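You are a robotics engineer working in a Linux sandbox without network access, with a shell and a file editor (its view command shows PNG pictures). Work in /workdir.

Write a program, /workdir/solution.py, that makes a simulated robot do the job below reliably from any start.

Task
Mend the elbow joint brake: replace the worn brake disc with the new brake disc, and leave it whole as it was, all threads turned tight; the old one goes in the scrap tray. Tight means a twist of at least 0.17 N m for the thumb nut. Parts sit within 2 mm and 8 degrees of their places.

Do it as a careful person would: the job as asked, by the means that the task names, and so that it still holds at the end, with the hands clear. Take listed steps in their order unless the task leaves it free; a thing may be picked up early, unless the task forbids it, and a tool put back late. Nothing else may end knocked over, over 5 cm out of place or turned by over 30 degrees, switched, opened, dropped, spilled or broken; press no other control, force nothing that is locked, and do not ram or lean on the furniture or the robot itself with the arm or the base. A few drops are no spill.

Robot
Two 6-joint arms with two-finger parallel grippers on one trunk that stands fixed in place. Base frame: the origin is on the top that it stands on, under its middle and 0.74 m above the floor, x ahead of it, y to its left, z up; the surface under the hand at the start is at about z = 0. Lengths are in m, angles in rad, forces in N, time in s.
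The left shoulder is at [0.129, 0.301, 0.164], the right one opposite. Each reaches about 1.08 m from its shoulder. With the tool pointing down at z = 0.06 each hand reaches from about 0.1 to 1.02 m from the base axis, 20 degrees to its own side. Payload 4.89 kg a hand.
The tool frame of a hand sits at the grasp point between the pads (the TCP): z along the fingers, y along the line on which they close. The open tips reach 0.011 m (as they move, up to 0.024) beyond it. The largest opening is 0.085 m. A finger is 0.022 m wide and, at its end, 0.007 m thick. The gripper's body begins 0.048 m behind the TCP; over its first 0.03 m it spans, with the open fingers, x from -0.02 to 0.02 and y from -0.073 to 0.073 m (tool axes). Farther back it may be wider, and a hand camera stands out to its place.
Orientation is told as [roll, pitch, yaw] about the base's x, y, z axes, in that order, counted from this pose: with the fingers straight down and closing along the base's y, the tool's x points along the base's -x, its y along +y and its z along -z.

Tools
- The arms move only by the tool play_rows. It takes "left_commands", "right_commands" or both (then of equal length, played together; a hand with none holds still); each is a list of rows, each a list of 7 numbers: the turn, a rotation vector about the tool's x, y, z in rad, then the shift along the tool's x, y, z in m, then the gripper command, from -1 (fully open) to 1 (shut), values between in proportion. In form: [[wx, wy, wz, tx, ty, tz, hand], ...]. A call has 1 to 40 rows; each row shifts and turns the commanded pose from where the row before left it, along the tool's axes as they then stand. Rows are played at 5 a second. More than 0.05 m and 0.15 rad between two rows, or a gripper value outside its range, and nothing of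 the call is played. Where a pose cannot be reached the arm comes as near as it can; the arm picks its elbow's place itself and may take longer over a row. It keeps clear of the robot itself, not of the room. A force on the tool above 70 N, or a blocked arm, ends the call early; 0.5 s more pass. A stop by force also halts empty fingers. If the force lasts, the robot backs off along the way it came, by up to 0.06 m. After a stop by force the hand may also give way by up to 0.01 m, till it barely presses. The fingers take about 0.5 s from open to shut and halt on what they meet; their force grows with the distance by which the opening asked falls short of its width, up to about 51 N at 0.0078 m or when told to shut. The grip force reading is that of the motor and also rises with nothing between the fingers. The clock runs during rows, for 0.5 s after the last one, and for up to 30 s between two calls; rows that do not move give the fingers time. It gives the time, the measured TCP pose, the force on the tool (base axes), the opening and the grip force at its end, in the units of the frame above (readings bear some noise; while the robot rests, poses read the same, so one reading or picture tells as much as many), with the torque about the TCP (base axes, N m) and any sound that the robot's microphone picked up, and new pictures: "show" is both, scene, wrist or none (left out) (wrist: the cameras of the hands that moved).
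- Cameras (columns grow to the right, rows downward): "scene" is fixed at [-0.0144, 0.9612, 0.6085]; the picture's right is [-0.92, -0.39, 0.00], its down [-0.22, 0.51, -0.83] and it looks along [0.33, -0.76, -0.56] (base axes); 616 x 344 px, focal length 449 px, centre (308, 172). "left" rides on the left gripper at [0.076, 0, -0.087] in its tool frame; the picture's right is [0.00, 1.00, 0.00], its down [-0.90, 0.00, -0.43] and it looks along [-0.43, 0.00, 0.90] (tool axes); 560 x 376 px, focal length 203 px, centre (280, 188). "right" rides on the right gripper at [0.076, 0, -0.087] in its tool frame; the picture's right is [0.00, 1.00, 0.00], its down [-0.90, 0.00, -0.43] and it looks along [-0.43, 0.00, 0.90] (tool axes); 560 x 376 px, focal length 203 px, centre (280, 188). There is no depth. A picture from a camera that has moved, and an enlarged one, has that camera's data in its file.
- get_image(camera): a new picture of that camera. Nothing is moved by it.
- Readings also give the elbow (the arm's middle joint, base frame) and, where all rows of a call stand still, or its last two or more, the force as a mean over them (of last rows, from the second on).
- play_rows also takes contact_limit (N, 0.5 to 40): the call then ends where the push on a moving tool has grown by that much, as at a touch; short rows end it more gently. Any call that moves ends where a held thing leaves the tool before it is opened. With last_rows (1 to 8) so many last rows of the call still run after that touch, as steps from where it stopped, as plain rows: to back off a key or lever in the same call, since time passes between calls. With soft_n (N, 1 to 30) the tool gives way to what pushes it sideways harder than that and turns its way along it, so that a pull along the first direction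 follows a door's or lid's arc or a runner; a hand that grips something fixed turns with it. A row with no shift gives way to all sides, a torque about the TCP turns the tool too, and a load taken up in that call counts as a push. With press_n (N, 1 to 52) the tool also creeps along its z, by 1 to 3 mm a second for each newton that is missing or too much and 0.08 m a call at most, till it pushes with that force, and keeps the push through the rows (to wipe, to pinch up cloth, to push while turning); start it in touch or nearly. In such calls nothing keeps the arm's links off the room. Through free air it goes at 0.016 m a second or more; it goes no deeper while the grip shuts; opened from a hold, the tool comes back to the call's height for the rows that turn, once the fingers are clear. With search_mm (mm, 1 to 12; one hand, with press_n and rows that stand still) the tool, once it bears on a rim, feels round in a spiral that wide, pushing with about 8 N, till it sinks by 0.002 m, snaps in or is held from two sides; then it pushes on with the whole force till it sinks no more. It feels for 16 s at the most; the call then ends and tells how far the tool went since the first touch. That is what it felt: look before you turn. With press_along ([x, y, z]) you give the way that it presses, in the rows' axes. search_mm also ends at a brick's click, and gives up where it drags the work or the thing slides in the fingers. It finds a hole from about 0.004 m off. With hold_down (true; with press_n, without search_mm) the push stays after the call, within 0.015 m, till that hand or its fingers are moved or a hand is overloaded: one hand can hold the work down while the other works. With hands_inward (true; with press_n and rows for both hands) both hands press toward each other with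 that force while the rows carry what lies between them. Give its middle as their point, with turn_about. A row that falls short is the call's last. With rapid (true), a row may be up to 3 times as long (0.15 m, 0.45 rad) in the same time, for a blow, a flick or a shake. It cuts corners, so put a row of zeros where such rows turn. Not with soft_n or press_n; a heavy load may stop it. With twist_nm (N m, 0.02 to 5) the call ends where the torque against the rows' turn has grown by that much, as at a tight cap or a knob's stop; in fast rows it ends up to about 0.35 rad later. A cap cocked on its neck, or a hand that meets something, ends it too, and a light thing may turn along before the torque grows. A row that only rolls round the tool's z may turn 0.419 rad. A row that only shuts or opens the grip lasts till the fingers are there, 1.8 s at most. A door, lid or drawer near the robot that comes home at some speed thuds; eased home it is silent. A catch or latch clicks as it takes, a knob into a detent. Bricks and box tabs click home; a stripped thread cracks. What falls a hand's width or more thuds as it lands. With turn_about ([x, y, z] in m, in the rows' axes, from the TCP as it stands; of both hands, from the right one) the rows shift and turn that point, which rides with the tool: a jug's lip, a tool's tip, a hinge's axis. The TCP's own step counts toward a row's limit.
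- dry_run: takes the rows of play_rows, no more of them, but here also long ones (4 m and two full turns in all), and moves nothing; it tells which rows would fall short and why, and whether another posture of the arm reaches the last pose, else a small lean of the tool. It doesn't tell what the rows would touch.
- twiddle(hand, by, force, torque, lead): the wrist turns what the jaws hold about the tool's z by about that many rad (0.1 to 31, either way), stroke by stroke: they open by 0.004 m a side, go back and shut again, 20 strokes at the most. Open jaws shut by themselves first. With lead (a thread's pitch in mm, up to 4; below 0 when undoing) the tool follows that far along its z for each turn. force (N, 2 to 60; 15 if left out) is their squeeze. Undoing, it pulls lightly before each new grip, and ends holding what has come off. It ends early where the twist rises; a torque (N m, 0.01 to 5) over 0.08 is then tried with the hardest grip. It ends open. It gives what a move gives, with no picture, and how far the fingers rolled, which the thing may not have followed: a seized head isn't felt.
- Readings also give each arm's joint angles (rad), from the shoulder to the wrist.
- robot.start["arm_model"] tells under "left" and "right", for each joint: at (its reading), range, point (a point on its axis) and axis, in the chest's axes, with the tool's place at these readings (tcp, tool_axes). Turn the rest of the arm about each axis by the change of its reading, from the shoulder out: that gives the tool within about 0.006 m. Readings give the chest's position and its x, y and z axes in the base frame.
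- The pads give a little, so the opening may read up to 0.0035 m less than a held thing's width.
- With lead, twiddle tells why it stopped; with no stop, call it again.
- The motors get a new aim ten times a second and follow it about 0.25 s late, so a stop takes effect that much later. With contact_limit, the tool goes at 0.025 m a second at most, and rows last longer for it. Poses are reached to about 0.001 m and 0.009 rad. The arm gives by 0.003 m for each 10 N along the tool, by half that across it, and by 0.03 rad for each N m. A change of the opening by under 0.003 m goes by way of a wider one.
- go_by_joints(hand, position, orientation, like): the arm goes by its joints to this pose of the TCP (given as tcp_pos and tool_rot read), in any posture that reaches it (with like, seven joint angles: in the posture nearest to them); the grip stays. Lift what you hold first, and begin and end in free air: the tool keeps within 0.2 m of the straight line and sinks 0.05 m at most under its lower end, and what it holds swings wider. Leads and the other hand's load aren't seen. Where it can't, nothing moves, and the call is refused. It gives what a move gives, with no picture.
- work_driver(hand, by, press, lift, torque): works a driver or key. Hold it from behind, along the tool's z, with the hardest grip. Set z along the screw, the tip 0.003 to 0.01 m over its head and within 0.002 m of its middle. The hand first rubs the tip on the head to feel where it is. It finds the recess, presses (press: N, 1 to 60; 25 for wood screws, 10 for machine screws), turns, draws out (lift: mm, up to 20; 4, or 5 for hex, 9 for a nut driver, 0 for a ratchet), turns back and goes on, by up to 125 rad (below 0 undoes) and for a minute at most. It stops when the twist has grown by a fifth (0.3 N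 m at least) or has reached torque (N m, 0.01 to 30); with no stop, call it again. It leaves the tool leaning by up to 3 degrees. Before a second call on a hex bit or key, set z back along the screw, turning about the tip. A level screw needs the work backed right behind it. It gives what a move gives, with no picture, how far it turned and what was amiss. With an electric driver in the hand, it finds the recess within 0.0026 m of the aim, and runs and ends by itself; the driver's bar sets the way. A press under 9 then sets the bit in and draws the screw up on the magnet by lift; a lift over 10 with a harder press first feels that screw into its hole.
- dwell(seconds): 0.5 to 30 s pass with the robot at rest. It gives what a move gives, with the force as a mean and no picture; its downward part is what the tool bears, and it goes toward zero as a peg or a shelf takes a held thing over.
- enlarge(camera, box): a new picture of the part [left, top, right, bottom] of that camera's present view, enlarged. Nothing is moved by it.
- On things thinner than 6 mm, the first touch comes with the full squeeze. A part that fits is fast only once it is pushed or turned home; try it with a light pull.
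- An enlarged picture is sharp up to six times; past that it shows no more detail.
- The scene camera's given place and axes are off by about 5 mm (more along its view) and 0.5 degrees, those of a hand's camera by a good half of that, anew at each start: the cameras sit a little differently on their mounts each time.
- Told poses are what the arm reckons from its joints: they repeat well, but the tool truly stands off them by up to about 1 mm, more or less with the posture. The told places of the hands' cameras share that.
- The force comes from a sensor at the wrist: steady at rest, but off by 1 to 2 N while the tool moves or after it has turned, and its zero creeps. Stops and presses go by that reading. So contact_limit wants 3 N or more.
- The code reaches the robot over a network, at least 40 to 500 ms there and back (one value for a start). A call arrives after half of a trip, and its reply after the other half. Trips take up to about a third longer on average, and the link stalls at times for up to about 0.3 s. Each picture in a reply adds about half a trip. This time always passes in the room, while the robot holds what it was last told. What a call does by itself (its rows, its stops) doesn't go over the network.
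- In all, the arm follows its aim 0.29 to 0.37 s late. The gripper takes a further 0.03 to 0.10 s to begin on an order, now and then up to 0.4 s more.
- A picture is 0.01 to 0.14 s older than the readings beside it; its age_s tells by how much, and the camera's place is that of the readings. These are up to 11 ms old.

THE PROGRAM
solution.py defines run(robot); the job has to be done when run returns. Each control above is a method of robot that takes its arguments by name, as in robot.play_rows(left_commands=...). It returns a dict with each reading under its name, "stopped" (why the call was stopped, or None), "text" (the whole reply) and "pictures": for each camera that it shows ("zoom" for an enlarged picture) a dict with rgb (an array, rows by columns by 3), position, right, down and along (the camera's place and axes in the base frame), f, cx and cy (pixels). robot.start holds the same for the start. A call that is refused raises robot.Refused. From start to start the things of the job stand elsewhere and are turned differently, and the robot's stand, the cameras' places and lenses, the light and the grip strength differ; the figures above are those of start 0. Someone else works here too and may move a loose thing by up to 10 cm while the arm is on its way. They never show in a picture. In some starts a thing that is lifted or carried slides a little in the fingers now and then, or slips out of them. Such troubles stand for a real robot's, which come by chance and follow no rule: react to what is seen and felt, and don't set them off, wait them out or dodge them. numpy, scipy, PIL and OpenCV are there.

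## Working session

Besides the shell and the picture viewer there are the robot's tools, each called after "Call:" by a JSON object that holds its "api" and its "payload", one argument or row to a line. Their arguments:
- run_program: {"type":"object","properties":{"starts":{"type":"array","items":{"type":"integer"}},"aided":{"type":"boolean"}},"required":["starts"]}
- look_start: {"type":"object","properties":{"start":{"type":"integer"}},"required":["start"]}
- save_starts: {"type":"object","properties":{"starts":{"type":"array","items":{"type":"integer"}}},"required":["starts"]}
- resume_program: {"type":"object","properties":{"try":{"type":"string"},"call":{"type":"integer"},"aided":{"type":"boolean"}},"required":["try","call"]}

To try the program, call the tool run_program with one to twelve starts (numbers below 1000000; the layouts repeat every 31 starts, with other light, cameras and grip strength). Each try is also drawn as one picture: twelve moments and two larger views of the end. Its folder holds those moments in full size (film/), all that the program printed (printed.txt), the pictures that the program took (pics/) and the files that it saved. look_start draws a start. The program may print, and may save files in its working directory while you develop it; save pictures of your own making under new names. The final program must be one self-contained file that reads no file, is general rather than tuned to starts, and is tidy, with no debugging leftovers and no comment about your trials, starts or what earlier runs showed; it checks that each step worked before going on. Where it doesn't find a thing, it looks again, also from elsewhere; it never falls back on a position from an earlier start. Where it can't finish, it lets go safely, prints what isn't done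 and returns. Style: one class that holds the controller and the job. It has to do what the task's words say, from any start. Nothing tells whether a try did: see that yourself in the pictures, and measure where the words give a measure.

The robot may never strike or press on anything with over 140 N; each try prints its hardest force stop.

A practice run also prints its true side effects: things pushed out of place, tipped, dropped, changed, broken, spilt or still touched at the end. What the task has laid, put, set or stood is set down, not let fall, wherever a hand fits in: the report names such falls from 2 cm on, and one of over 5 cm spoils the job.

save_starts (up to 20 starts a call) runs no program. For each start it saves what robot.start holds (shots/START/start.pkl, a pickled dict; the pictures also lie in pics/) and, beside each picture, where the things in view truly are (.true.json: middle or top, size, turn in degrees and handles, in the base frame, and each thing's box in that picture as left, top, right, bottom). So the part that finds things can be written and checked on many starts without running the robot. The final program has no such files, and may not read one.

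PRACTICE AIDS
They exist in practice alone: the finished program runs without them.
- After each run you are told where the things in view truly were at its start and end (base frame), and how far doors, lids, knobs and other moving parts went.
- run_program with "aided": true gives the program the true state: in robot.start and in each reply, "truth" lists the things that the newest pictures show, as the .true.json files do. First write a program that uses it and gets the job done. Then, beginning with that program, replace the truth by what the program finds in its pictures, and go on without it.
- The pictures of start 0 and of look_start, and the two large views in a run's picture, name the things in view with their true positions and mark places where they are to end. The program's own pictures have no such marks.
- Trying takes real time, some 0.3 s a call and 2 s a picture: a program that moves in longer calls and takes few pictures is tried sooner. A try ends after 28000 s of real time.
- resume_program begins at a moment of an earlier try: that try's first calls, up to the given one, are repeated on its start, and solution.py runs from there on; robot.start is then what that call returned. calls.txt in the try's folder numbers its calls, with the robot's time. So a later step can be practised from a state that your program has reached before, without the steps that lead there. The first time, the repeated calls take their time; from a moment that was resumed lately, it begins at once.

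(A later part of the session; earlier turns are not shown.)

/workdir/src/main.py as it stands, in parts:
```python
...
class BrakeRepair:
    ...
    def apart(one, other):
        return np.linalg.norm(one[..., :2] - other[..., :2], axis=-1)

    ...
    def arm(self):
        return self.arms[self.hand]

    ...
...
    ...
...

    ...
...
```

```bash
                poses = np.linspace(*ends, count + 1)
                poses[:, :2] = self.arm.base + poses[:, :1] * np.c_[np.cos(poses[:, 1]),
                                                                    np.sin(poses[:, 1])]
                poses[:, 5] += self.polar(poses)[2]
                back = self.frame(poses[:-1]).inv()
                turns = (back * self.frame(poses[1:])).as_rotvec()
                shifts = back.apply(np.diff(poses[:, :3], axis=0))
                if (np.linalg.norm(turns, axis=1).max() <= turn
                        and np.linalg.norm(shifts, axis=1).max() <= pace):
                    break
            rows += list(np.hstack([turns * self.TOOL_SIGNS, shifts * self.TOOL_SIGNS]))
            start = goal
        return rows

    def route(self, goal):
        """Waypoints to the goal that lead over everything on the bench."""
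        here = self.tool()
        if self.apart(here, goal) < 0.015 and abs(self.roll(goal) - self.roll(here)) < 0.2:
            return [goal]
        height = max(self.TRAVEL_HEIGHT, self.held.grip + 0.11 if self.held else 0)
        up = [self.at_height(here, height)] if here[2] < height - 0.003 else []
        over = [self.at_height(goal, height)] if goal[2] < height else []
        return [*up, *over, goal]

    def travel(self, goal):
        self.play(self.path(self.route(goal), 0.03 if self.held else 0.045))

    def can_reach(self, goal):
        rows = self.path(self.route(goal), 0.15, 0.6)
        return 'fall short' not in self.robot.dry_run(**self.commands(rows))['text']

    def settle(self, goal):
        """Take out what is left between the measured pose and the goal."""
        for _ in range(5):
            error = goal - self.tool()
            if (np.hypot(*error[:2]) < 0.0003 and abs(error[2]) < 0.0008
                    and max(*abs(error[3:5]), abs(self.wrap(error[5]))) < 0.006):
                return
            self.play(self.path([goal]))

    def rise(self, distance, pace=0.005, **options):
        """Move straight up, or down if the distance is negative."""
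        count = int(np.ceil(abs(distance) / pace))
        step = self.frame(self.tool()).inv().apply([0, 0, distance / count]) * self.TOOL_SIGNS
        return self.play([(0, 0, 0, *step)] * count, **options)

    def twist(self, angle, rise=0.0, pace=0.41, **options):
        """Roll the tool anticlockwise as seen from above, rising evenly as it goes."""
        count = int(np.ceil(abs(angle) / pace))
        return self.play([(0, 0, -angle / count, 0, 0, -rise / count)] * count, **options)

    def set_fingers(self, opening):
        self.arm.opening = opening
        self.play([np.zeros(6)])

    def use(self, hand):
        """Let this hand work; the other arm makes room first."""
        if hand == self.hand:
            return
        self.withdraw()
        self.hand = hand
        if hand == 'left':
            self.play(self.path([self.around_base(0.28, 0.3, 0.38)]))

    def withdraw(self):
        """Take the working hand up and away from the work."""
        here = self.tool()
        if self.hand == 'right':
            self.travel(self.around_base(0.48, 0.8, 0.35))
        else:
            distance, bearing, _ = self.polar(here)
            self.travel(self.around_base(distance, bearing, 0.4))
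            self.play(self.path([self.around_base(0.45, 2.55, 0.4)]))

    # ---------------------------------------------------------------- pictures

    def picture(self, pose=None, part=None):
        """A picture of the hand's camera: all it sees, or enlarged round a part at a pose."""
        if part is None:
            picture = dict(self.call('get_image', camera=self.hand)['pictures'][self.hand])
        else:
            reply = self.call('enlarge', camera=self.hand, box=self.box(pose, part))
            picture = dict(reply['pictures']['zoom'])
        picture['arm'] = self.arm
        logs = np.log(cv2.GaussianBlur(picture['rgb'].astype(np.float32), (0, 0), 0.7) + 8)
        if part is None or self.arm.mat is None:
            green = (2 * logs[..., 1] - logs[..., 0] - logs[..., 2] > 0.16) & (logs[..., 1] > 4)
            if green.mean() > 0.05 or self.arm.mat is None:
                self.arm.mat = np.median(logs[green] if green.any() else logs[0], axis=0)
        logs -= self.arm.mat
        red, blue = logs[..., 0] - logs[..., 1], logs[..., 2] - logs[..., 1]
        light = logs.mean(axis=-1)
        picture['colour'] = np.dstack([1.5 * red, 1.5 * blue, light])
        warmth = red - blue
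        mat = (red + blue < 0.12) & (abs(warmth) < 0.15) & (light > -0.9)
        grey = ~mat & (abs(warmth) < 0.12) & (red < 0.25)
        dark = ~mat & (abs(warmth) < 0.25) & (light < -0.25)
        picture['tones'] = {'mat': mat, 'grey': grey & (light > -0.25), 'dark': dark,
                            'light': ~dark, 'warm': warmth > 0.22, 'cool': warmth < 0.22,
                            'brass': (warmth > 0.1) & (red < 0.45) & ~mat,
                            'red': (red > 0.28) & (blue > -0.13)}
        return picture

    def box(self, pose, part):
        """The part of the camera's view that holds a part at this pose, with a margin."""
        tool, camera = self.tool(), self.arm.camera
        view = {**self.arm.picture, 'arm': self.arm,
                **{key: self.frame(tool).apply(value) for key, value in camera.items()}}
        view['position'] = view['position'] + tool[:3]
        pixels = self.project(view, self.circle(part.radius + 0.008, part.height, 16)[0] + pose[:3])
        size = np.array(view['rgb'].shape[1::-1])
        half = np.clip((np.ptp(pixels, axis=0) / size).max(), 1 / 6, 1) * size / 2
        middle = np.clip((pixels.min(axis=0) + pixels.max(axis=0)) / 2, half, size - half)
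        return [int(round(value)) for value in (*(middle - half), *(middle + half))]

    @staticmethod
    def project(picture, points, error=None):
        """Pixels of points in the base frame, allowing for the camera's error on its mount."""
        error = picture['arm'].camera_error if error is None else error
        axes = np.array([picture['right'], picture['down'], picture['along']]).T
        seen = ((points - picture['position']) @ axes - error[:3]) \
            @ Rotation.from_rotvec(error[3:]).as_matrix()
        return (picture['f'] * seen[..., :2] / np.maximum(seen[..., 2:], 1e-3)
                + (picture['cx'] - 0.5, picture['cy'] - 0.5))

    @staticmethod
    def sample(image, pixels, border=cv2.BORDER_CONSTANT):
        return cv2.remap(image.astype(np.float32), np.clip(pixels, -9, 9999).astype(np.float32),
                         None, cv2.INTER_LINEAR, borderMode=border)

    def outline(self, picture, edges, poses, error=None):
        """Pixels of the edges at each of the poses, and the directions across them."""
        points = np.einsum('nij,kmj->knmi', self.frame(poses).as_matrix(), edges)
        pixels, ahead = self.project(picture, points + poses[:, None, :3], error)
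        along = ahead - pixels
        along /= np.linalg.norm(along, axis=-1, keepdims=True) + 1e-12
        return pixels, along[..., ::-1] * (-1, 1)

    def snap(self, picture, edges, pose, reach):
        """The sharpest change of colour within so many pixels across each edge point."""
        (pixels,), (across,) = self.outline(picture, edges, pose[None])
        steps = np.arange(-reach - 1, reach + 1.1, 0.5)
        line = pixels[:, None] + steps[:, None] * across[:, None]
        along = across[:, None, ::-1] * (-1, 1)
        profile = np.mean([self.sample(picture['colour'], line + k * along, cv2.BORDER_REPLICATE)
                           for k in range(-2, 3)], axis=0)
        change = np.linalg.norm(profile[:, 2:] - profile[:, :-2], axis=-1)
        peak = np.clip(change.argmax(axis=1), 1, change.shape[1] - 2)
        before, top, after = (change[np.arange(len(peak)), peak + k] for k in (-1, 0, 1))
        offset = steps[peak + 1] + np.clip((after - before) / (4 * (2 * top - before - after) + 1e-9),
                                           -0.5, 0.5)
        size = np.array(picture['rgb'].shape[1::-1])
        inside = ((pixels > 3) & (pixels < size - 4)).all(axis=1)
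        found = inside & (top >= np.maximum(before, after)) & (top > 0.012)
        return SimpleNamespace(pixels=pixels + offset[:, None] * across, across=across,
                               offset=offset, found=found)

    def misfit(self, picture, edges, pose, seen, error=None):
        pixels = self.outline(picture, edges, pose[None], error)[0][0]
        return ((pixels - seen.pixels) * seen.across).sum(axis=1)[seen.found]

    def fit(self, picture, edges, guess, freedoms):
        """The pose at which the edges match the picture best, and the share of them that do.

        Each freedom is the largest change of the pose one way and the steps to try each side.
        """
        ways = np.array([way for way, _ in freedoms])
        grid = np.stack(np.meshgrid(*(np.arange(-steps, steps + 1) / max(steps, 1)
                                      for _, steps in freedoms)), axis=-1).reshape(-1, len(ways))
        scale = picture['f'] / np.linalg.norm(
            guess[:3] + (0, 0, edges[..., 2].mean()) - picture['position'])
        stride = scale * max(np.linalg.norm(way[:3]) / steps for way, steps in freedoms if steps)
        smooth = cv2.GaussianBlur(picture['colour'], (0, 0), max(0.4 * stride, 0.6))
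        pixels, across = self.outline(picture, edges, guess + grid @ ways)
        change = sum(self.sample(np.gradient(smooth, axis=1 - k), pixels) * across[..., k, None]
                     for k in (0, 1))
        amounts = grid[np.sqrt(np.linalg.norm(change, axis=-1)).mean(axis=1).argmax()]
        for reach in (max(stride, 3), 3, 2):
            seen = self.snap(picture, edges, guess + amounts @ ways, reach)
            amounts = least_squares(
                lambda trial: np.r_[self.misfit(picture, edges, guess + trial @ ways, seen), trial],
                amounts, loss='cauchy', f_scale=reach / 4).x
        pose = guess + amounts @ ways
        seen = self.snap(picture, edges, pose, 4)
        return pose, np.mean(seen.found & (abs(seen.offset) < 1.2))

    def fit_upright(self, picture, part, guess, span=0.005):
        """Fit a part that stands at a known height within the span of the guess."""
        freedoms = [(span * self.X, 6), (span * self.Y, 6)]
        if part.period:
            freedoms.append((part.period / 2 * self.YAW, round(part.period / 0.14)))
        return self.fit(picture, part.edges, guess, freedoms)

    def candidates(self, part, pictures, middle, span, floor=0.0):
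        """Places near the middle where the part's colour rings show, the likeliest first."""
        step = 0.002
        axis = np.arange(-span, span, step)
        x, y = np.meshgrid(middle[0] + axis, middle[1] + axis)
        total = np.zeros_like(x, np.float32)
        for picture in pictures:
            score = 1.0
            for tone, inner, outer, height in part.rings:
                pixels = self.project(picture, np.dstack([x, y, np.full_like(x, floor + height)]))
                offsets = step * np.arange(-round(outer / step), round(outer / step) + 1)
                radii = np.hypot(*np.meshgrid(offsets, offsets))
                ring = ((radii >= inner) & (radii <= outer)).astype(np.float32)
                score = score * cv2.filter2D(self.sample(picture['tones'][tone], pixels), -1,
                                             ring / ring.sum(), borderType=cv2.BORDER_CONSTANT)
            total += score / len(pictures)
        total = cv2.GaussianBlur(total, (0, 0), 0.05 * part.radius / step)
        places = []
        while len(places) < 4 and total.max() > 0.12:
            best = np.unravel_index(total.argmax(), total.shape)
            places.append(np.array([x[best], y[best], floor, 0, 0, 0]))
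            total[np.hypot(x - x[best], y - y[best]) < 1.5 * part.radius] = 0
        return places

    def calibrate(self, part, pictures, guess):
        """Find a fixed part's pose and the camera's error together, from several sides."""
        poses = [self.fit_upright(picture, part, guess, 0.008)[0] for picture in pictures]
        free = self.X + self.Y + self.YAW * bool(part.period)
        yaws = poses[0][5] + self.wrap(np.array(poses)[:, 5] - poses[0][5], part.period or 1)
        pose = np.median(poses, axis=0) * (1 - self.YAW) + np.median(yaws) * self.YAW
        poses = [own * (1 - self.YAW) + pose * self.YAW for own in poses]
        for softness in (3, 1, 0.7):
            sights = [self.snap(picture, part.edges, own, 4) for picture, own in zip(pictures, poses)]

            def residuals(trial):
                misfits = [self.misfit(picture, part.edges, pose + trial[6:] * free, seen, trial[:6])
                           for picture, seen in zip(pictures, sights)]
                return np.concatenate([*misfits, trial[:3] / 0.001, trial[3:6] / 0.003, trial[6:]])

            result = least_squares(residuals, np.r_[self.arm.camera_error, np.zeros(6)],
                                   loss='cauchy', f_scale=softness, x_scale=0.001).x
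            self.arm.camera_error, pose = result[:6], pose + result[6:] * free
            poses = [pose] * len(pictures)
        share = np.mean([seen.found & (abs(seen.offset) < 1.5) for seen in sights])
        if share < 0.35:
            raise self.Mishap(f'the pictures of the {part.name} do not agree')
        return pose

    # ---------------------------------------------------------------- the bench

    def survey(self):
        """Find the joint, the new disc and the tray, and map what stands on the bench."""
        pictures, middle = [], np.mean(self.VIEWPOINTS, axis=0)
        for viewpoints in (self.VIEWPOINTS, self.MORE_VIEWPOINTS):
            for viewpoint in viewpoints:
                self.travel(np.array(viewpoint))
                pictures.append(self.picture())
            for part in (self.cover, self.new_disc, self.tray):
                part.pose = self.pick_out(part, pictures, middle, 0.55)
            missing = [part.name for part in (self.cover, self.new_disc, self.tray)
                       if part.pose is None]
            if not missing:
                return self.draw_map(pictures)
        raise self.Mishap('not found: ' + ', '.join(missing))

    def pick_out(self, part, pictures, middle, span):
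        """The candidate whose edges match best over all the pictures."""
        best, best_share = None, 0.4
        for place in self.candidates(part, pictures, middle, span, part.seat if part.mounted else 0):
            fits = sorted((self.fit_upright(picture, part, place, 0.008) for picture in pictures),
                          key=lambda fit: -fit[1])
            share = np.mean([share for _, share in fits[:3]])
            if share > best_share:
                best, best_share = fits[0][0], share
        return best

    def draw_map(self, pictures):
        """For each layer, the distance from every cell to the nearest thing that high.

        Space is empty wherever a picture shows the mat through it.
        """
        x, y = np.meshgrid(*self.BENCH, indexing='ij')
        solid = np.ones(x.shape, bool)
        for part in (self.new_disc, self.tray):
            solid &= np.hypot(x - part.pose[0], y - part.pose[1]) > part.radius + 0.01
        self.map = []
        for height in np.arange(0, 0.2, self.LAYER):
            points = np.dstack([x, y, np.full_like(x, height)])
            for picture in pictures:
                mat = cv2.erode(picture['tones']['mat'].astype(np.uint8), np.ones((3, 3), np.uint8))
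                solid &= self.sample(mat, self.project(picture, points)) < 0.9
            solid = cv2.morphologyEx(solid.astype(np.uint8), cv2.MORPH_OPEN, np.ones((2, 2))) > 0
            self.map.append(self.CELL * cv2.distanceTransform((~solid).astype(np.uint8), cv2.DIST_L2, 5))

    def gap(self, points, part):
        """Level distance from the points to whatever else reaches up to them."""
        layer = np.clip(points[..., 2] / self.LAYER, 0, len(self.map) - 1).astype(int)
        cells = [np.clip(np.round((points[..., k] - axis[0]) / self.CELL), 0, len(axis) - 1).astype(int)
                 for k, axis in enumerate(self.BENCH)]
        gap = np.array(self.map)[layer, cells[0], cells[1]]
        for other in (*self.parts, self.tray):
            if other is not part and not other.mounted:
                beside = self.apart(points, other.pose) - other.radius
                gap = np.where(points[..., 2] < other.height + 0.008, np.minimum(gap, beside), gap)
        return gap

    def room(self, poses, part):
        """The least gap round the fingers, knuckles, camera and wrist at each hand pose."""
        finger = part.opening / 2 + 0.004
        discs = np.array([(0, finger, -0.02, 0.012), (0, -finger, -0.02, 0.012),
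                          (0, 0.053, 0.03, 0.022), (0, -0.053, 0.03, 0.022),
                          (-0.076, 0, 0.06, 0.035), (0, 0, 0.1, 0.055)])
        points = poses[:, None, :3] + np.einsum('nij,mj->nmi', self.frame(poses).as_matrix(), discs[:, :3])
        return (self.gap(points, part) - discs[:, 3]).min(axis=1)

    def choose(self, poses, part, cost=0.0):
        """The hand pose with enough room and the least cost that the arm can reach, if any."""
        poses = np.array(poses)
        roll = abs(self.roll(poses))
        cost = cost + 0.01 * roll + 5 * np.maximum(0.025 - self.room(poses, part), 0)
        order = [k for k in np.argsort(cost) if roll[k] < self.ROLL_RANGE]
        return next((poses[k] for k in order[:24] if self.can_reach(poses[k])), None)

    def free_place(self, part):
        """A hand pose that stands the part on clear mat near the joint."""
        x, y, yaw = np.meshgrid(np.arange(-0.26, 0.27, 0.02), np.arange(-0.26, 0.27, 0.02),
                                np.arange(8) * np.pi / 4)
        poses = (self.at_height(self.joint, part.grip) + np.outer(x, self.X) + np.outer(y, self.Y)
                 + np.outer(yaw, self.YAW))
        gap = self.gap(poses[:, :3] * (1, 1, 0), part) - part.radius
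        usable = (gap > 0.005) & (self.apart(poses, self.arms['right'].base) < self.REACH[1] - 0.05)
        usable &= self.apart(poses, self.arm.base) > self.REACH[0] + 0.03
        if not usable.any():
            raise self.Mishap(f'no free place for the {part.name}')
        poses, gap = poses[usable], gap[usable]
        return self.choose(poses, part, self.apart(poses, self.joint) + 3 * np.maximum(0.045 - gap, 0))

    def view_of(self, pose, roll, height):
        """A reachable hand pose from which the camera looks down on a place."""
        distance, bearing, _ = self.polar(pose)
        distance = np.clip(distance, self.REACH[0] + 0.03, self.REACH[1] - 0.5 * (height - 0.14))
        return self.around_base(distance, bearing, height) + roll * self.YAW

    def find(self, part):
        """Look for a loose part where it was last, then all over the bench."""
        near = [self.view_of(part.pose, roll, self.TRAVEL_HEIGHT + 0.02) for roll in (0, 2.0, -2.0)]
        far = self.VIEWPOINTS + self.MORE_VIEWPOINTS if self.hand == 'right' else ()
        for count, viewpoint in enumerate((*near, *map(np.array, far))):
            if not self.can_reach(viewpoint):
                continue
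            self.travel(viewpoint)
            places = self.candidates(part, [self.picture()], part.pose, 0.2 if count < 3 else 0.5)
            for place in sorted(places, key=lambda place: self.apart(place, part.pose)):
                if any(self.apart(place, other.pose) < 0.008 for other in self.parts if other is not part):
                    continue
                guess = place + part.pose[5] * self.YAW
                pose, share = self.fit_upright(self.picture(place, part), part, guess)
                if share > 0.5:
                    part.pose = pose
                    return
        raise self.Mishap(f'the {part.name} is not to be seen')

    def inspect(self, part, guess):
        """A close look at a part that should be at the guess."""
        pose, share = self.fit_upright(self.picture(guess, part), part, guess, 0.004)
        if share < 0.45:
            raise self.Mishap(f'the {part.name} is not where it was expected')
        return pose

    # ---------------------------------------------------------------- handling

    def seat_of(self, part):
        """The pose of a part on the joint."""
        pose = self.at_height(self.joint, part.seat)
        if part in self.nuts:
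            return self.compose(pose, part.side * self.STUD_RADIUS * self.X)
        return pose

    def grasp_yaws(self, part):
        """Hand yaws that suit the part where it is, and later on the joint."""
        across_studs = np.pi * np.arange(2)
        if part.mounted and part is not self.cover:
            return self.joint[5] + across_studs
        if part is self.magnet:
            return part.pose[5] + across_studs
        if part is self.new_disc and self.shaft.pose is not None:
            return part.pose[5] + self.joint[5] - self.shaft.pose[5] + np.arange(6) * np.pi / 3
        return self.polar(part.pose)[2] + np.arange(-5, 6) * np.pi / 6

    def grasp(self, part):
        """Close the hand on a part, looking once more just before going down."""
        if not part.mounted:
            self.find(part)
        self.arm.opening = part.opening
        goal = self.choose([[*part.pose[:2], part.pose[2] + part.grip, 0, 0, yaw]
                            for yaw in self.grasp_yaws(part)], part)
        if goal is None:
            raise self.Mishap(f'the hand cannot get at the {part.name}')
        self.travel(goal + 0.04 * self.Z)
        if not part.mounted:
            before, part.pose = part.pose, self.inspect(part, part.pose)
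            goal += part.pose - before
        self.go_down(goal, part)
        self.close_on(part)

    def go_down(self, goal, part):
        """Bring the open fingers down round a part."""
        self.settle(goal + 0.03 * self.Z)
        if self.rise(goal[2] - self.tool()[2], contact_limit=8):
            raise self.Mishap(f'the fingers met something on the way to the {part.name}')
        self.settle(goal)

    def close_on(self, part):
        self.set_fingers(0.0)
        if abs(self.reading('grip_width') - part.width) > 0.003:
            raise self.Mishap(f'the fingers did not close on the {part.name}')
        self.held = part
        part.in_hand = self.compose(self.invert(self.tool()), part.pose) * (1 - self.Y)

    def release(self):
        part, self.held = self.held, None
        part.pose = self.compose(self.tool(), part.in_hand) * (1, 1, 0, 0, 0, 1)
        self.set_fingers(part.opening)
        self.rise(0.035, 0.015)

    def take(self, part):
        """Get a part into the hand, from the joint or from the bench."""
        if self.held is part:
            return
        if part.mounted and part in self.nuts:
            self.unscrew(part)
        else:
            self.grasp(part)
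        from_joint, part.mounted = part.mounted, False
        if from_joint:
            clear = 0.1 + part.grip - self.tool()[2] if part is self.cover else 0.025
            if self.rise(clear, contact_limit=30):
                self.release()
                part.mounted, part.pose = True, self.seat_of(part)
                raise self.Mishap(f'the {part.name} does not come off')

    def set_down(self, goal):
        """Stand the held part down gently; the goal is the hand's pose when it touches."""
        part = self.held
        self.travel(goal + 0.02 * self.Z)
        touched = self.rise(-0.035, 0.003, contact_limit=5)
        if touched and self.tool()[2] > goal[2] + 0.011:
            self.rise(0.03, 0.015)
            raise self.Mishap(f'something lies under the {part.name}')
        self.release()

    def park(self):
        goal = self.free_place(self.held)
        if goal is None:
            raise self.Mishap(f'no free place for the {self.held.name} is in reach')
        self.set_down(goal)

    def look_in_hand(self):
        """See how the held part sits in the fingers now."""
        part, tool = self.held, self.tool()
        guess = self.compose(tool, part.in_hand)
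        cos, sin = np.cos(tool[5]), np.sin(tool[5])
        freedoms = [(0.005 * (cos * self.X + sin * self.Y), 7), (0.007 * self.Z, 7),
                    (0.12 * (cos * self.LEAN_Y - sin * self.LEAN_X), 2),
                    (0.001 * (cos * self.Y - sin * self.X), 0)]
        if part.period:
            freedoms.append((0.1 * self.YAW, 1))
        x, y, _ = (self.frame(part.in_hand).apply(part.edges[0]) + part.in_hand[:3]).T
        in_sight = (abs(y) < part.width / 2 - 0.001) | (x < -0.015)
        pose, share = self.fit(self.picture(guess, part), part.edges[:, in_sight], guess, freedoms)
        return self.compose(self.invert(tool), pose), share

    # ---------------------------------------------------------------- threads

    def stroke_start(self, nut, roll, lift):
        """Grip the nut anew with the wrist at this roll, the nut so far above its seat."""
        nut.pose = self.seat_of(nut) + lift * self.Z
        goal = self.rolled(nut.pose, roll, nut.pose[2] + nut.grip)
        self.held = None
        self.set_fingers(nut.width + 0.009)
        if abs(roll - self.roll(self.tool())) > 0.1:
            self.twist(roll - self.roll(self.tool()))
        self.settle(goal)
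        self.close_on(nut)

    def on_thread(self):
        """Pull lightly on the held nut and feel whether the thread keeps it down."""
        before = self.tool()[2]
        self.rise(0.004, 0.002)
        if self.tool()[2] - before > 0.0025:
            return False
        self.rise(-0.004)
        return True

    def unscrew(self, nut):
        stroke = 2 * self.ROLL_RANGE
        lead = self.THREAD_PITCH * stroke / (2 * np.pi)
        goal = self.rolled(nut.pose, -self.ROLL_RANGE, nut.pose[2] + nut.grip)
        self.arm.opening = nut.opening
        self.travel(goal + 0.04 * self.Z)
        self.go_down(goal, nut)
        for count in range(12):
            self.stroke_start(nut, -self.ROLL_RANGE, min(count * lead, 0.006))
            self.twist(stroke, lead)
            if not self.on_thread():
                return
        raise self.Mishap(f'the {nut.name} does not come off its thread')

    def torque(self):
        self.play([np.zeros(6)])
        return self.reading('torque')[2]

    def screw_down(self, nut):
        stroke = 2 * self.ROLL_RANGE
        lead = self.THREAD_PITCH * stroke / (2 * np.pi)
        for count in range(1, 14):
            self.stroke_start(nut, self.ROLL_RANGE, max(0.006 - count * lead, 0))
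            while self.roll(self.tool()) > 0.5 - self.ROLL_RANGE:
                angle = self.roll(self.tool()) + self.ROLL_RANGE
                if self.twist(-angle, -lead * angle / stroke, 0.41 if count < 5 else 0.15, twist_nm=0.15):
                    if self.tighten(nut):
                        return
                    break
        raise self.Mishap(f'the {nut.name} does not come down on its seat')

    def tighten(self, nut):
        """Turn on in small steps; tell whether the twist reached what counts as tight."""
        self.stroke_start(nut, 0, 0)
        rest = self.torque()
        for _ in range(16):
            self.twist(-0.04)
            if self.reading('torque')[2] - rest > self.TIGHT:
                return True
        return False

    # ---------------------------------------------------------------- the job

    def measure_joint(self, part, views):
        """Look at the joint from several sides; this also trues the camera."""
        pictures, self.arm.opening = [], self.WIDE_OPEN
        guess = self.joint if part is self.brake else part.pose
        for roll, height in views:
            self.travel(self.rolled(guess, roll, height))
            pictures.append(self.picture(guess, part))
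        self.joint = self.at_height(self.calibrate(part, pictures, guess), 0)
        for other in self.parts:
            if other.mounted:
                other.pose = self.seat_of(other)

    def remove(self, part):
        if part.mounted or self.held is part:
            self.take(part)
            self.park()

    def over_tray(self, leans):
        """A hand pose that puts the worn disc on the tray's floor, leaning out if it must."""
        heading = self.polar(self.tray.pose)[2]
        outward = np.sin(heading) * self.LEAN_X - np.cos(heading) * self.LEAN_Y
        for lean in leans:
            floor = self.at_height(self.tray.pose, 0.004 + self.worn_disc.radius * abs(lean))
            goal = self.choose([self.compose(floor * (1 - self.YAW) + lean * outward + yaw * self.YAW,
                                             self.worn_disc.grip * self.Z)
                                for yaw in heading + np.arange(-1, 2) * np.pi / 2], self.worn_disc)
            if goal is not None:
                return goal
        return None

    def scrap(self):
        disc = self.worn_disc
        self.find(self.tray)
        if self.hand == 'right' and self.over_tray((0, 0.1, 0.2, 0.3, 0.4)) is None:
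            self.use('left')
        self.take(disc)
        goal = self.over_tray((0, 0.1, 0.2, 0.3, 0.4) if self.hand == 'right' else (0, -0.15, -0.3))
        if goal is None:
            raise self.Mishap('the scrap tray is out of reach')
        self.set_down(goal)
        self.find(self.tray)
        self.inspect(disc, self.at_height(disc.pose, 0.004))

    def measure_shaft(self):
        self.use('right')
        self.arm.opening = self.WIDE_OPEN
        self.travel(self.rolled(self.joint, 0, 0.125))
        self.shaft.pose = self.inspect(self.shaft, self.joint)

    def mount(self, part):
        self.take(part)
        seat = self.seat_of(part)
        if part is self.new_disc:
            seat[5] = self.shaft.pose[5]
        if part.period:
            yaws = seat[5] + np.arange(round(2 * np.pi / part.period)) * part.period
            goals = [self.compose(seat + (yaw - seat[5]) * self.YAW, self.invert(part.in_hand)) for yaw in yaws]
            goal = min(goals, key=lambda g: abs(self.wrap(g[5] - self.joint[5], np.pi)) + 0.01 * abs(self.roll(g)))
        else:
            goal = self.rolled(seat, self.ROLL_RANGE if part in self.nuts else 0, seat[2] + part.grip)
        seat[5] = goal[5] + part.in_hand[5]
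        goal[3:5] = 0
        entry = self.at_height(goal, 0.1 + part.grip + (0.005 if part is self.cover else 0))
        self.travel(entry)
        seen, share = self.look_in_hand()
        offset = self.compose(goal, part.in_hand) - seat
        goal[:3] -= offset[:3]
        self.settle(self.at_height(goal, entry[2]))
        if part in self.nuts:
            self.rise(-0.016, 0.002, contact_limit=4)
            self.twist(-2 * self.ROLL_RANGE, press_n=4)
            if not self.on_thread():
                raise self.Mishap(f'the {part.name} has not taken the thread')
            self.screw_down(part)
        else:
            self.rise(goal[2] - entry[2] - 0.008, 0.004, contact_limit=10)
            if self.tool()[2] > goal[2] + 0.004:
                self.rise(entry[2] - self.tool()[2])
                raise self.Mishap(f'the {part.name} does not go on')
        self.release()
        part.mounted, part.pose = True, seat
        self.inspect(part, seat)

    def attempt(self, step, *arguments):
        """Do a step, going over it again after a mishap."""
        for tries_left in reversed(range(3)):
            try:
                return step(*arguments)
            except self.Mishap as mishap:
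                print(f'{step.__name__}: {mishap}')
                if not tries_left:
                    raise
                if not self.held:
                    self.set_fingers(max(self.arm.opening, 0.04))
                    self.rise(0.03, 0.01)

    def steps(self):
        yield 'look over the bench', self.survey
        yield 'find the cover', self.measure_joint, self.cover, ((-2.1, 0.19), (0, 0.19), (2.1, 0.19))
        yield 'take off the cover', self.remove, self.cover
        yield 'find the brake', self.measure_joint, self.brake, (
            (0, 0.22), (-2.6, 0.16), (-2.6, 0.125), (-0.9, 0.125), (0.9, 0.125), (2.6, 0.125))
        for part in (*self.nuts, self.magnet):
            yield f'take off the {part.name}', self.remove, part
        yield 'put the worn disc in the scrap tray', self.scrap
        yield 'find the shaft', self.measure_shaft
        for part in (self.new_disc, self.magnet, *self.nuts, self.cover):
            yield f'fit the {part.name}', self.mount, part

    def run(self):
        steps = list(self.steps())
        try:
            self.hand = 'left'
            self.use('right')
            while steps:
                self.attempt(*steps[0][1:])
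                steps.pop(0)
        except (self.Mishap, self.robot.Refused) as trouble:
            print(f'Stopped: {trouble}. Not done: ' + '; '.join(step[0] for step in steps))
        self.withdraw()


def run(robot):
    BrakeRepair(robot).run()
E
cat > tools/dbg.py <<'E'


import pickle, traceback, time, os
class Dbg(BrakeRepair):
    LOG=None
    def log(s,*a):
        if Dbg.LOG is None: Dbg.LOG=open('log.txt','w')
        print(*a,file=Dbg.LOG); Dbg.LOG.flush()
    n=0; k=0
    def call(s,control,**a):
        r=super().call(control,**a); s.n+=1
        if control in('play_rows','twiddle'):
            h=s.hand; rows=np.array(a.get(h+'_commands',[[0]*7])); o={k:v for k,v in a.items() if 'commands' not in k}
            ex=[l[:90] for l in r['text'].split('\n') if not l.startswith(('left_','right_','chest','time_s','right joints allow','left joints allow'))]
            who=[f.name for f in traceback.extract_stack()[:-2] if f.name not in('run','attempt','<module>','play','wrapped')][-2:]
            t=s.tool()
            s.log(f" {s.n} t{r['time_s']} {'/'.join(who)} n{len(rows)} {o or ''} p={np.round(t[:3]*1000,1).tolist()} r={np.round(t[3:],3).tolist()} F={r[h+'_force']} T={r[h+'_torque']} w={r[h+'_grip_width']} g={r[h+'_grip_force']}",ex or '')
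        return r
    def can_reach(s,g):
        s.n+=1; r=super().can_reach(g)
        if not r: s.log('   unreachable',np.round(g,3).tolist())
        return r
    def picture(s,pose=None,part=None):
        p=super().picture(pose,part); p['part']=part; p['n']=s.n; s.pics.append({**{k:v for k,v in p.items() if k not in('tones','colour','arm','part')},'name':part and part.name,'pose':pose,'hand':s.hand,'err':s.arm.camera_error.copy(),'mat':s.arm.mat,'tool':s.tool(),'truth':s.readings.get('truth'),'who':traceback.extract_stack()[-2].name,'held':s.held and s.held.name,'in_hand':s.held and s.held.in_hand})
        return p
    def truth(s,part,pose):
        key={'cover':'cover','magnet':'magnet','worn disc':'worn','new disc':'new brake','scrap tray':'scrap tray'}.get(part.name,'nut' if 'nut' in part.name else 'zzz')
        T=[t for t in s.readings.get('truth') or [] if key in t['name'] and 'centre' in t]
        if not T: return ''
        t=min(T,key=lambda t:np.hypot(*(np.array(t['centre'][:2])-pose[:2])))
        return f"TRUE {t['centre']} {t.get('yaw')} "+str({k:v for k,v in t.items() if k not in('name','centre','yaw','size','box','handles')})
    def fit(s,picture,edges,guess,freedoms):
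        pose,share=super().fit(picture,edges,guess,freedoms)
        part=picture.get('part')
        if part is not None:
            who=[f.name for f in traceback.extract_stack()[:-1] if f.name not in('fit_upright','wrapped','<listcomp>')][-1]
            s.log(f"   FIT {picture['n']} {who} {part.name} {np.round(pose[:3]*1000,2).tolist()} {np.round(np.degrees(pose[3:]),1).tolist()} d={np.round((pose-guess)[:3]*1000,2).tolist()} share {share:.2f}",s.truth(part,pose))
            im=picture['rgb'].copy()
            for u in s.outline(picture,edges,pose[None])[0][0]:
                if abs(u).max()<3000: cv2.circle(im,tuple(int(x) for x in np.round(u*16)),16,(255,0,255),-1,cv2.LINE_AA,4)
            cv2.putText(im,f"{picture['n']} {who} {part.name} {share:.2f}",(4,18),0,.6,(255,0,0),2)
            cv2.imwrite(f"fit_{picture['n']:04d}_{who}.jpg",im[...,::-1])
        return pose,share
    def calibrate(s,part,pictures,guess):
        p=super().calibrate(part,pictures,guess); s.log('   CAL',part.name,np.round(p*1000,2).tolist(),np.round(s.arm.camera_error*1000,2).tolist()); return p
    def look_in_hand(s):
        was=s.held.in_hand.copy(); r=super().look_in_hand(); seen=r[0] if isinstance(r,tuple) else s.held.in_hand
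        s.log('   INHAND',s.held.name,'was',np.round(was[:3]*1000,2).tolist(),np.round(np.degrees(was[3:]),1).tolist(),'seen',np.round(seen[:3]*1000,2).tolist(),np.round(np.degrees(seen[3:]),1).tolist()); return r
    def attempt(s,step,*a):
        s.log('STEP',step.__name__,[getattr(x,'name','') for x in a],'call',s.n)
        s.save(s.n)
        def wrapped(*a):
            try: return step(*a)
            except s.Mishap as e: s.log('MISHAP call',s.n,e); raise
        wrapped.__name__=step.__name__
        return super().attempt(wrapped,*a)
    def save(s,n):
        st={k:v for k,v in s.__dict__.items() if k not in('robot','readings','pics','states')}
        s.states[n]=pickle.dumps(st)
def run(robot):
    d=Dbg(robot); d.pics=[]; d.states={}
    try: d.run()
    finally:
        d.save(d.n); pickle.dump(d.pics,open('pics.pkl','wb')); pickle.dump(d.states,open('states.pkl','wb'))
E
cat > tools/off.py <<'E'
import sys; sys.path[:0]=['tools','src']
from vis import mont,draw
import numpy as np,cv2,pickle,time
from main import BrakeRepair
class Fake:
    def __init__(s,n): s.start=pickle.load(open(f'shots/{n}/start.pkl','rb'))
    def get_image(s,camera): return {'pictures':{camera:s.next}}
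    def enlarge(s,camera,box): return {'pictures':{'zoom':s.next}}
def load(b,p,part=None):
    b.robot.next=p
    return b.picture() if part is None else b.picture(np.array([.3,.2,0,0,0,0.]),part)
E
cat > tools/t1.py <<'E'
import sys; sys.path.insert(0,'tools')
from off import *
M=[]
for s in [17,8,13,5,3,12,2,19]:
    V=pickle.load(open(f'runs/014_start{s}/views.pkl','rb')); T=V['truth']; b=BrakeRepair(Fake(s)); P=[load(b,p) for p in V['survey']]
    mid=np.mean(b.VIEWPOINTS,0)
    for part,n in((b.cover,'joint cover'),(b.new_disc,'new brake disc'),(b.tray,'scrap tray')):
        t=time.time(); C=b.candidates(part,P,mid,.55,part.seat if part.mounted else 0)
        print(s,part.name,T[n]['centre'],T[n]['yaw'],[(np.round(c[:2],3).tolist(),np.round(sorted(-b.fit_upright(p,part,c,.008)[1] for p in P)[:3],2).tolist()) for c in C])
        t=time.time(); part.pose=b.pick_out(part,P,mid,.55); print('    ',part.pose is not None and (np.round(part.pose[:2]-T[n]['centre'][:2],4),np.degrees(part.pose[5]).round()),round(time.time()-t,1))
    b.draw_map(P); H=(np.array(b.map)==0).sum(0); M.append(cv2.applyColorMap((H*25).astype('u1')[::-1,::-1].copy(),cv2.COLORMAP_TURBO)[...,::-1])
mont(M,4,'v/a.png',2)
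E
python3 tools/t1.py
```

```text
17 cover [0.273, 0.275, 0.083] -90.0 [([0.27, 0.274], [-0.94, -0.9, -0.88]), ([0.388, 0.23], [-0.29, -0.28, -0.22]), ([0.282, 0.196], [-0.23, -0.19, -0.16]), ([0.366, 0.358], [-0.31, -0.28, -0.24])]
     (array([ 0.0013, -0.0017]), np.float64(0.0)) 0.6
17 new disc [0.215, 0.422, 0.008] -165.0 [([0.216, 0.424], [-0.58, -0.56, -0.48]), ([0.174, 0.424], [-0.25, -0.25, -0.24]), ([0.228, 0.672], [-0.33, -0.25, -0.23]), ([0.284, 0.65], [-0.35, -0.27, -0.22])]
     (array([0.002 , 0.0003]), np.float64(14.0)) 2.6
17 scrap tray [0.235, 0.584, 0.011] -111.0 [([0.236, 0.592], [-0.72, -0.7, -0.69])]
     (array([ 0.0031, -0.0018]), np.float64(69.0)) 1.0
8 cover [0.273, 0.275, 0.083] -90.0 [([0.266, 0.274], [-0.65, -0.55, -0.53]), ([0.39, 0.242], [-0.34, -0.33, -0.32]), ([0.278, 0.196], [-0.29, -0.2, -0.14]), ([0.468, 0.224], [-0.29, -0.27, -0.19])]
     (array([-0.0035, -0.0024]), np.float64(0.0)) 0.7
8 new disc [0.067, 0.22, 0.008] -53.0 [([0.066, 0.222], [-0.77, -0.71, -0.68]), ([0.084, 0.26], [-0.29, -0.26, -0.22]), ([0.066, 0.18], [-0.33, -0.22, -0.22]), ([0.332, -0.036], [-0.37, -0.32, -0.19])]
     (array([0.0008, 0.0021]), np.float64(2.0)) 2.8
8 scrap tray [0.272, 0.562, 0.011] -63.0 [([0.272, 0.558], [-0.84, -0.7, -0.67])]
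     (array([-0.0052, -0.0072]), np.float64(-63.0)) 1.0
13 cover [0.323, 0.225, 0.083] -90.0 [([0.324, 0.226], [-0.97, -0.93, -0.88]), ([0.26, 0.272], [-0.2, -0.19, -0.14]), ([0.32, 0.146], [-0.2, -0.16, -0.15]), ([0.252, 0.192], [-0.21, -0.16, -0.09])]
     (array([ 0.0022, -0.0021]), np.float64(0.0)) 0.6
13 new disc [0.272, 0.408, 0.008] 5.0 [([0.272, 0.412], [-0.67, -0.57, -0.57]), ([0.426, 0.506], [-0.28, -0.27, -0.22]), ([0.424, 0.55], [-0.28, -0.26, -0.18]), ([0.314, 0.414], [-0.29, -0.21, -0.19])]
     (array([-0.0012,  0.0038]), np.float64(9.0)) 2.6
13 scrap tray [0.357, 0.524, 0.011] -88.0 [([0.362, 0.532], [-0.92, -0.73, -0.69])]
     (array([0.0044, 0.008 ]), np.float64(-87.0)) 0.9
5 cover [0.273, 0.175, 0.083] -90.0 [([0.276, 0.178], [-0.96, -0.95, -0.87]), ([0.236, 0.246], [-0.22, -0.19, -0.13]), ([0.408, 0.316], [-0.22, -0.21, -0.2]), ([0.412, 0.218], [-0.28, -0.28, -0.26])]
     (array([ 0.0019, -0.0027]), np.float64(0.0)) 0.6
5 new disc [0.105, 0.146, 0.008] 75.0 [([0.104, 0.146], [-0.72, -0.71, -0.62]), ([0.276, 0.49], [-0.24, -0.22, -0.18]), ([0.166, 0.43], [-0.26, -0.26, -0.25]), ([0.284, 0.378], [-0.42, -0.21, -0.18])]
     (array([-0.0001, -0.0019]), np.float64(14.0)) 2.7
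5 scrap tray [0.231, 0.427, 0.011] -106.0 [([0.234, 0.426], [-0.95, -0.75, -0.7])]
     (array([ 0.0036, -0.0054]), np.float64(74.0)) 1.0
3 cover [0.323, 0.225, 0.083] -90.0 [([0.32, 0.224], [-0.93, -0.93, -0.83]), ([0.256, 0.27], [-0.17, -0.14, -0.12]), ([0.492, 0.246], [-0.23, -0.22, -0.17]), ([0.318, 0.144], [-0.21, -0.2, -0.15])]
     (array([-0.0005, -0.0008]), np.float64(0.0)) 0.7
3 new disc [0.397, 0.372, 0.008] -172.0 [([0.396, 0.374], [-0.73, -0.63, -0.56]), ([0.39, 0.558], [-0.2, -0.19, -0.19]), ([0.406, 0.518], [-0.42, -0.31, -0.3]), ([0.438, 0.374], [-0.17, -0.17, -0.15])]
     (array([-0.0006, -0.0002]), np.float64(12.0)) 2.6
3 scrap tray [0.331, 0.51, 0.011] -122.0 [([0.332, 0.508], [-0.73, -0.72, -0.62])]
     (array([-0.0025, -0.0005]), np.float64(58.0)) 1.0
12 cover [0.323, 0.225, 0.083] -90.0 [([0.32, 0.224], [-0.92, -0.86, -0.71]), ([0.252, 0.264], [-0.27, -0.18, -0.18]), ([0.318, 0.144], [-0.22, -0.18, -0.15]), ([0.468, 0.22], [-0.34, -0.27, -0.26])]
     (array([ 0.0011, -0.0013]), np.float64(0.0)) 0.7
12 new disc [0.169, 0.058, 0.008] 151.0 [([0.17, 0.058], [-0.62, -0.58, -0.52]), ([0.294, 0.46], [-0.28, -0.27, -0.22]), ([0.166, 0.438], [-0.31, -0.3, -0.28]), ([0.25, 0.494], [-0.27, -0.25, -0.21])]
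     (array([0.0044, 0.001 ]), np.float64(-8.0)) 2.6
12 scrap tray [0.232, 0.421, 0.011] -127.0 [([0.234, 0.418], [-0.97, -0.83, -0.73])]
     (array([ 0.0031, -0.0039]), np.float64(54.0)) 1.0
2 cover [0.273, 0.275, 0.083] -90.0 [([0.272, 0.276], [-0.98, -0.97, -0.93]), ([0.434, 0.296], [-0.31, -0.3, -0.19]), ([0.276, 0.196], [-0.24, -0.14, -0.12]), ([0.344, 0.244], [-0.28, -0.16, -0.15])]
     (array([0.0037, 0.0018]), np.float64(0.0)) 0.6
2 new disc [0.156, 0.148, 0.008] 178.0 [([0.154, 0.148], [-0.59, -0.57, -0.49]), ([0.26, 0.604], [-0.32, -0.29, -0.28]), ([0.346, 0.496], [-0.35, -0.22, -0.2]), ([0.32, 0.598], [-0.26, -0.19, -0.17])]
     (array([-0.0002,  0.0037]), np.float64(-2.0)) 2.6
2 scrap tray [0.286, 0.521, 0.011] -98.0 [([0.286, 0.526], [-0.7, -0.7, -0.64])]
     (array([-0.0029,  0.0026]), np.float64(82.0)) 1.0
19 cover [0.323, 0.225, 0.083] -90.0 [([0.326, 0.226], [-0.97, -0.96, -0.86]), ([0.254, 0.258], [-0.23, -0.19, -0.19]), ([0.314, 0.148], [-0.21, -0.18, -0.16]), ([0.47, 0.354], [-0.29, -0.21, -0.2])]
     (array([ 0.005 , -0.0041]), np.float64(0.0)) 0.6
19 new disc [0.407, 0.092, 0.008] -51.0 [([0.41, 0.094], [-0.59, -0.56, -0.56]), ([0.326, 0.486], [-0.26, -0.24, -0.21]), ([0.276, 0.506], [-0.26, -0.26, -0.21]), ([0.21, 0.424], [-0.36, -0.28, -0.26])]
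     (array([0.0013, 0.0063]), np.float64(9.0)) 2.6
19 scrap tray [0.276, 0.424, 0.011] -111.0 [([0.278, 0.428], [-0.94, -0.88, -0.8])]
     (array([ 0.0067, -0.0027]), np.float64(69.0)) 1.0
```

View /workdir/v/a.png

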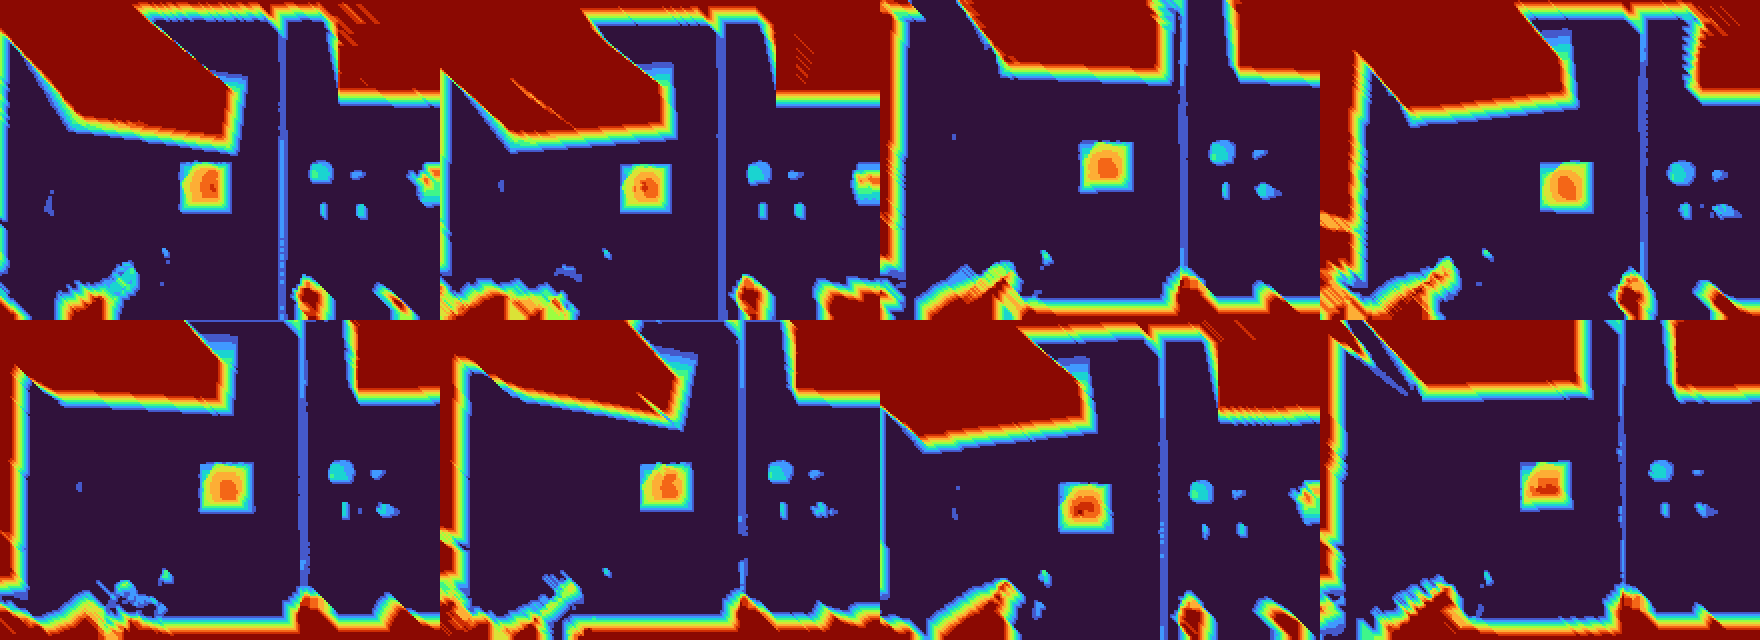

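```bash
cd /workdir && python3 - <<'E'
s=open('src/main.py').read()
old=s[s.index("        x, y = np.meshgrid(*self.BENCH, indexing='ij')"):s.index("    def gap(self")]
new='''        cells = np.dstack(np.meshgrid(*self.BENCH, indexing='ij'))
        seen = np.ones(cells.shape[:2], bool)
        for part in (self.new_disc, self.tray):
            seen &= self.apart(cells, part.pose) > part.radius + 0.015
        bases = np.min([self.apart(cells, arm.base) for arm in self.arms.values()], axis=0) < 0.08
        from_joint = self.apart(cells, self.cover.pose)
        mats = [cv2.erode(np.uint8(picture['tones']['mat']), np.ones((3, 3))) for picture in pictures]
        self.map = []
        for height in np.arange(0, 0.2, self.LAYER):
            points = np.dstack([cells, np.full(seen.shape, height)])
            for picture, mat in zip(pictures, mats):
                seen &= self.sample(mat, self.project(picture, points)) < 0.9
            if height > 0:
                seen &= from_joint > 0.1
            joint = (from_joint < self.brake.radius) & (height < 0.11)
            solid = cv2.morphologyEx(np.uint8(seen | bases | joint), cv2.MORPH_OPEN, np.ones((3, 3)))
            self.map.append(self.CELL * cv2.distanceTransform(1 - solid, cv2.DIST_L2, 5))

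'''
s=s.replace(old,new).replace("(light > -0.9)","(light > -0.6)")
open('src/main.py','w').write(s)
E
python3 tools/t1.py >/dev/null; cat src/main.py tools/dbg.py > solution.py
```

```text
(no output)
```

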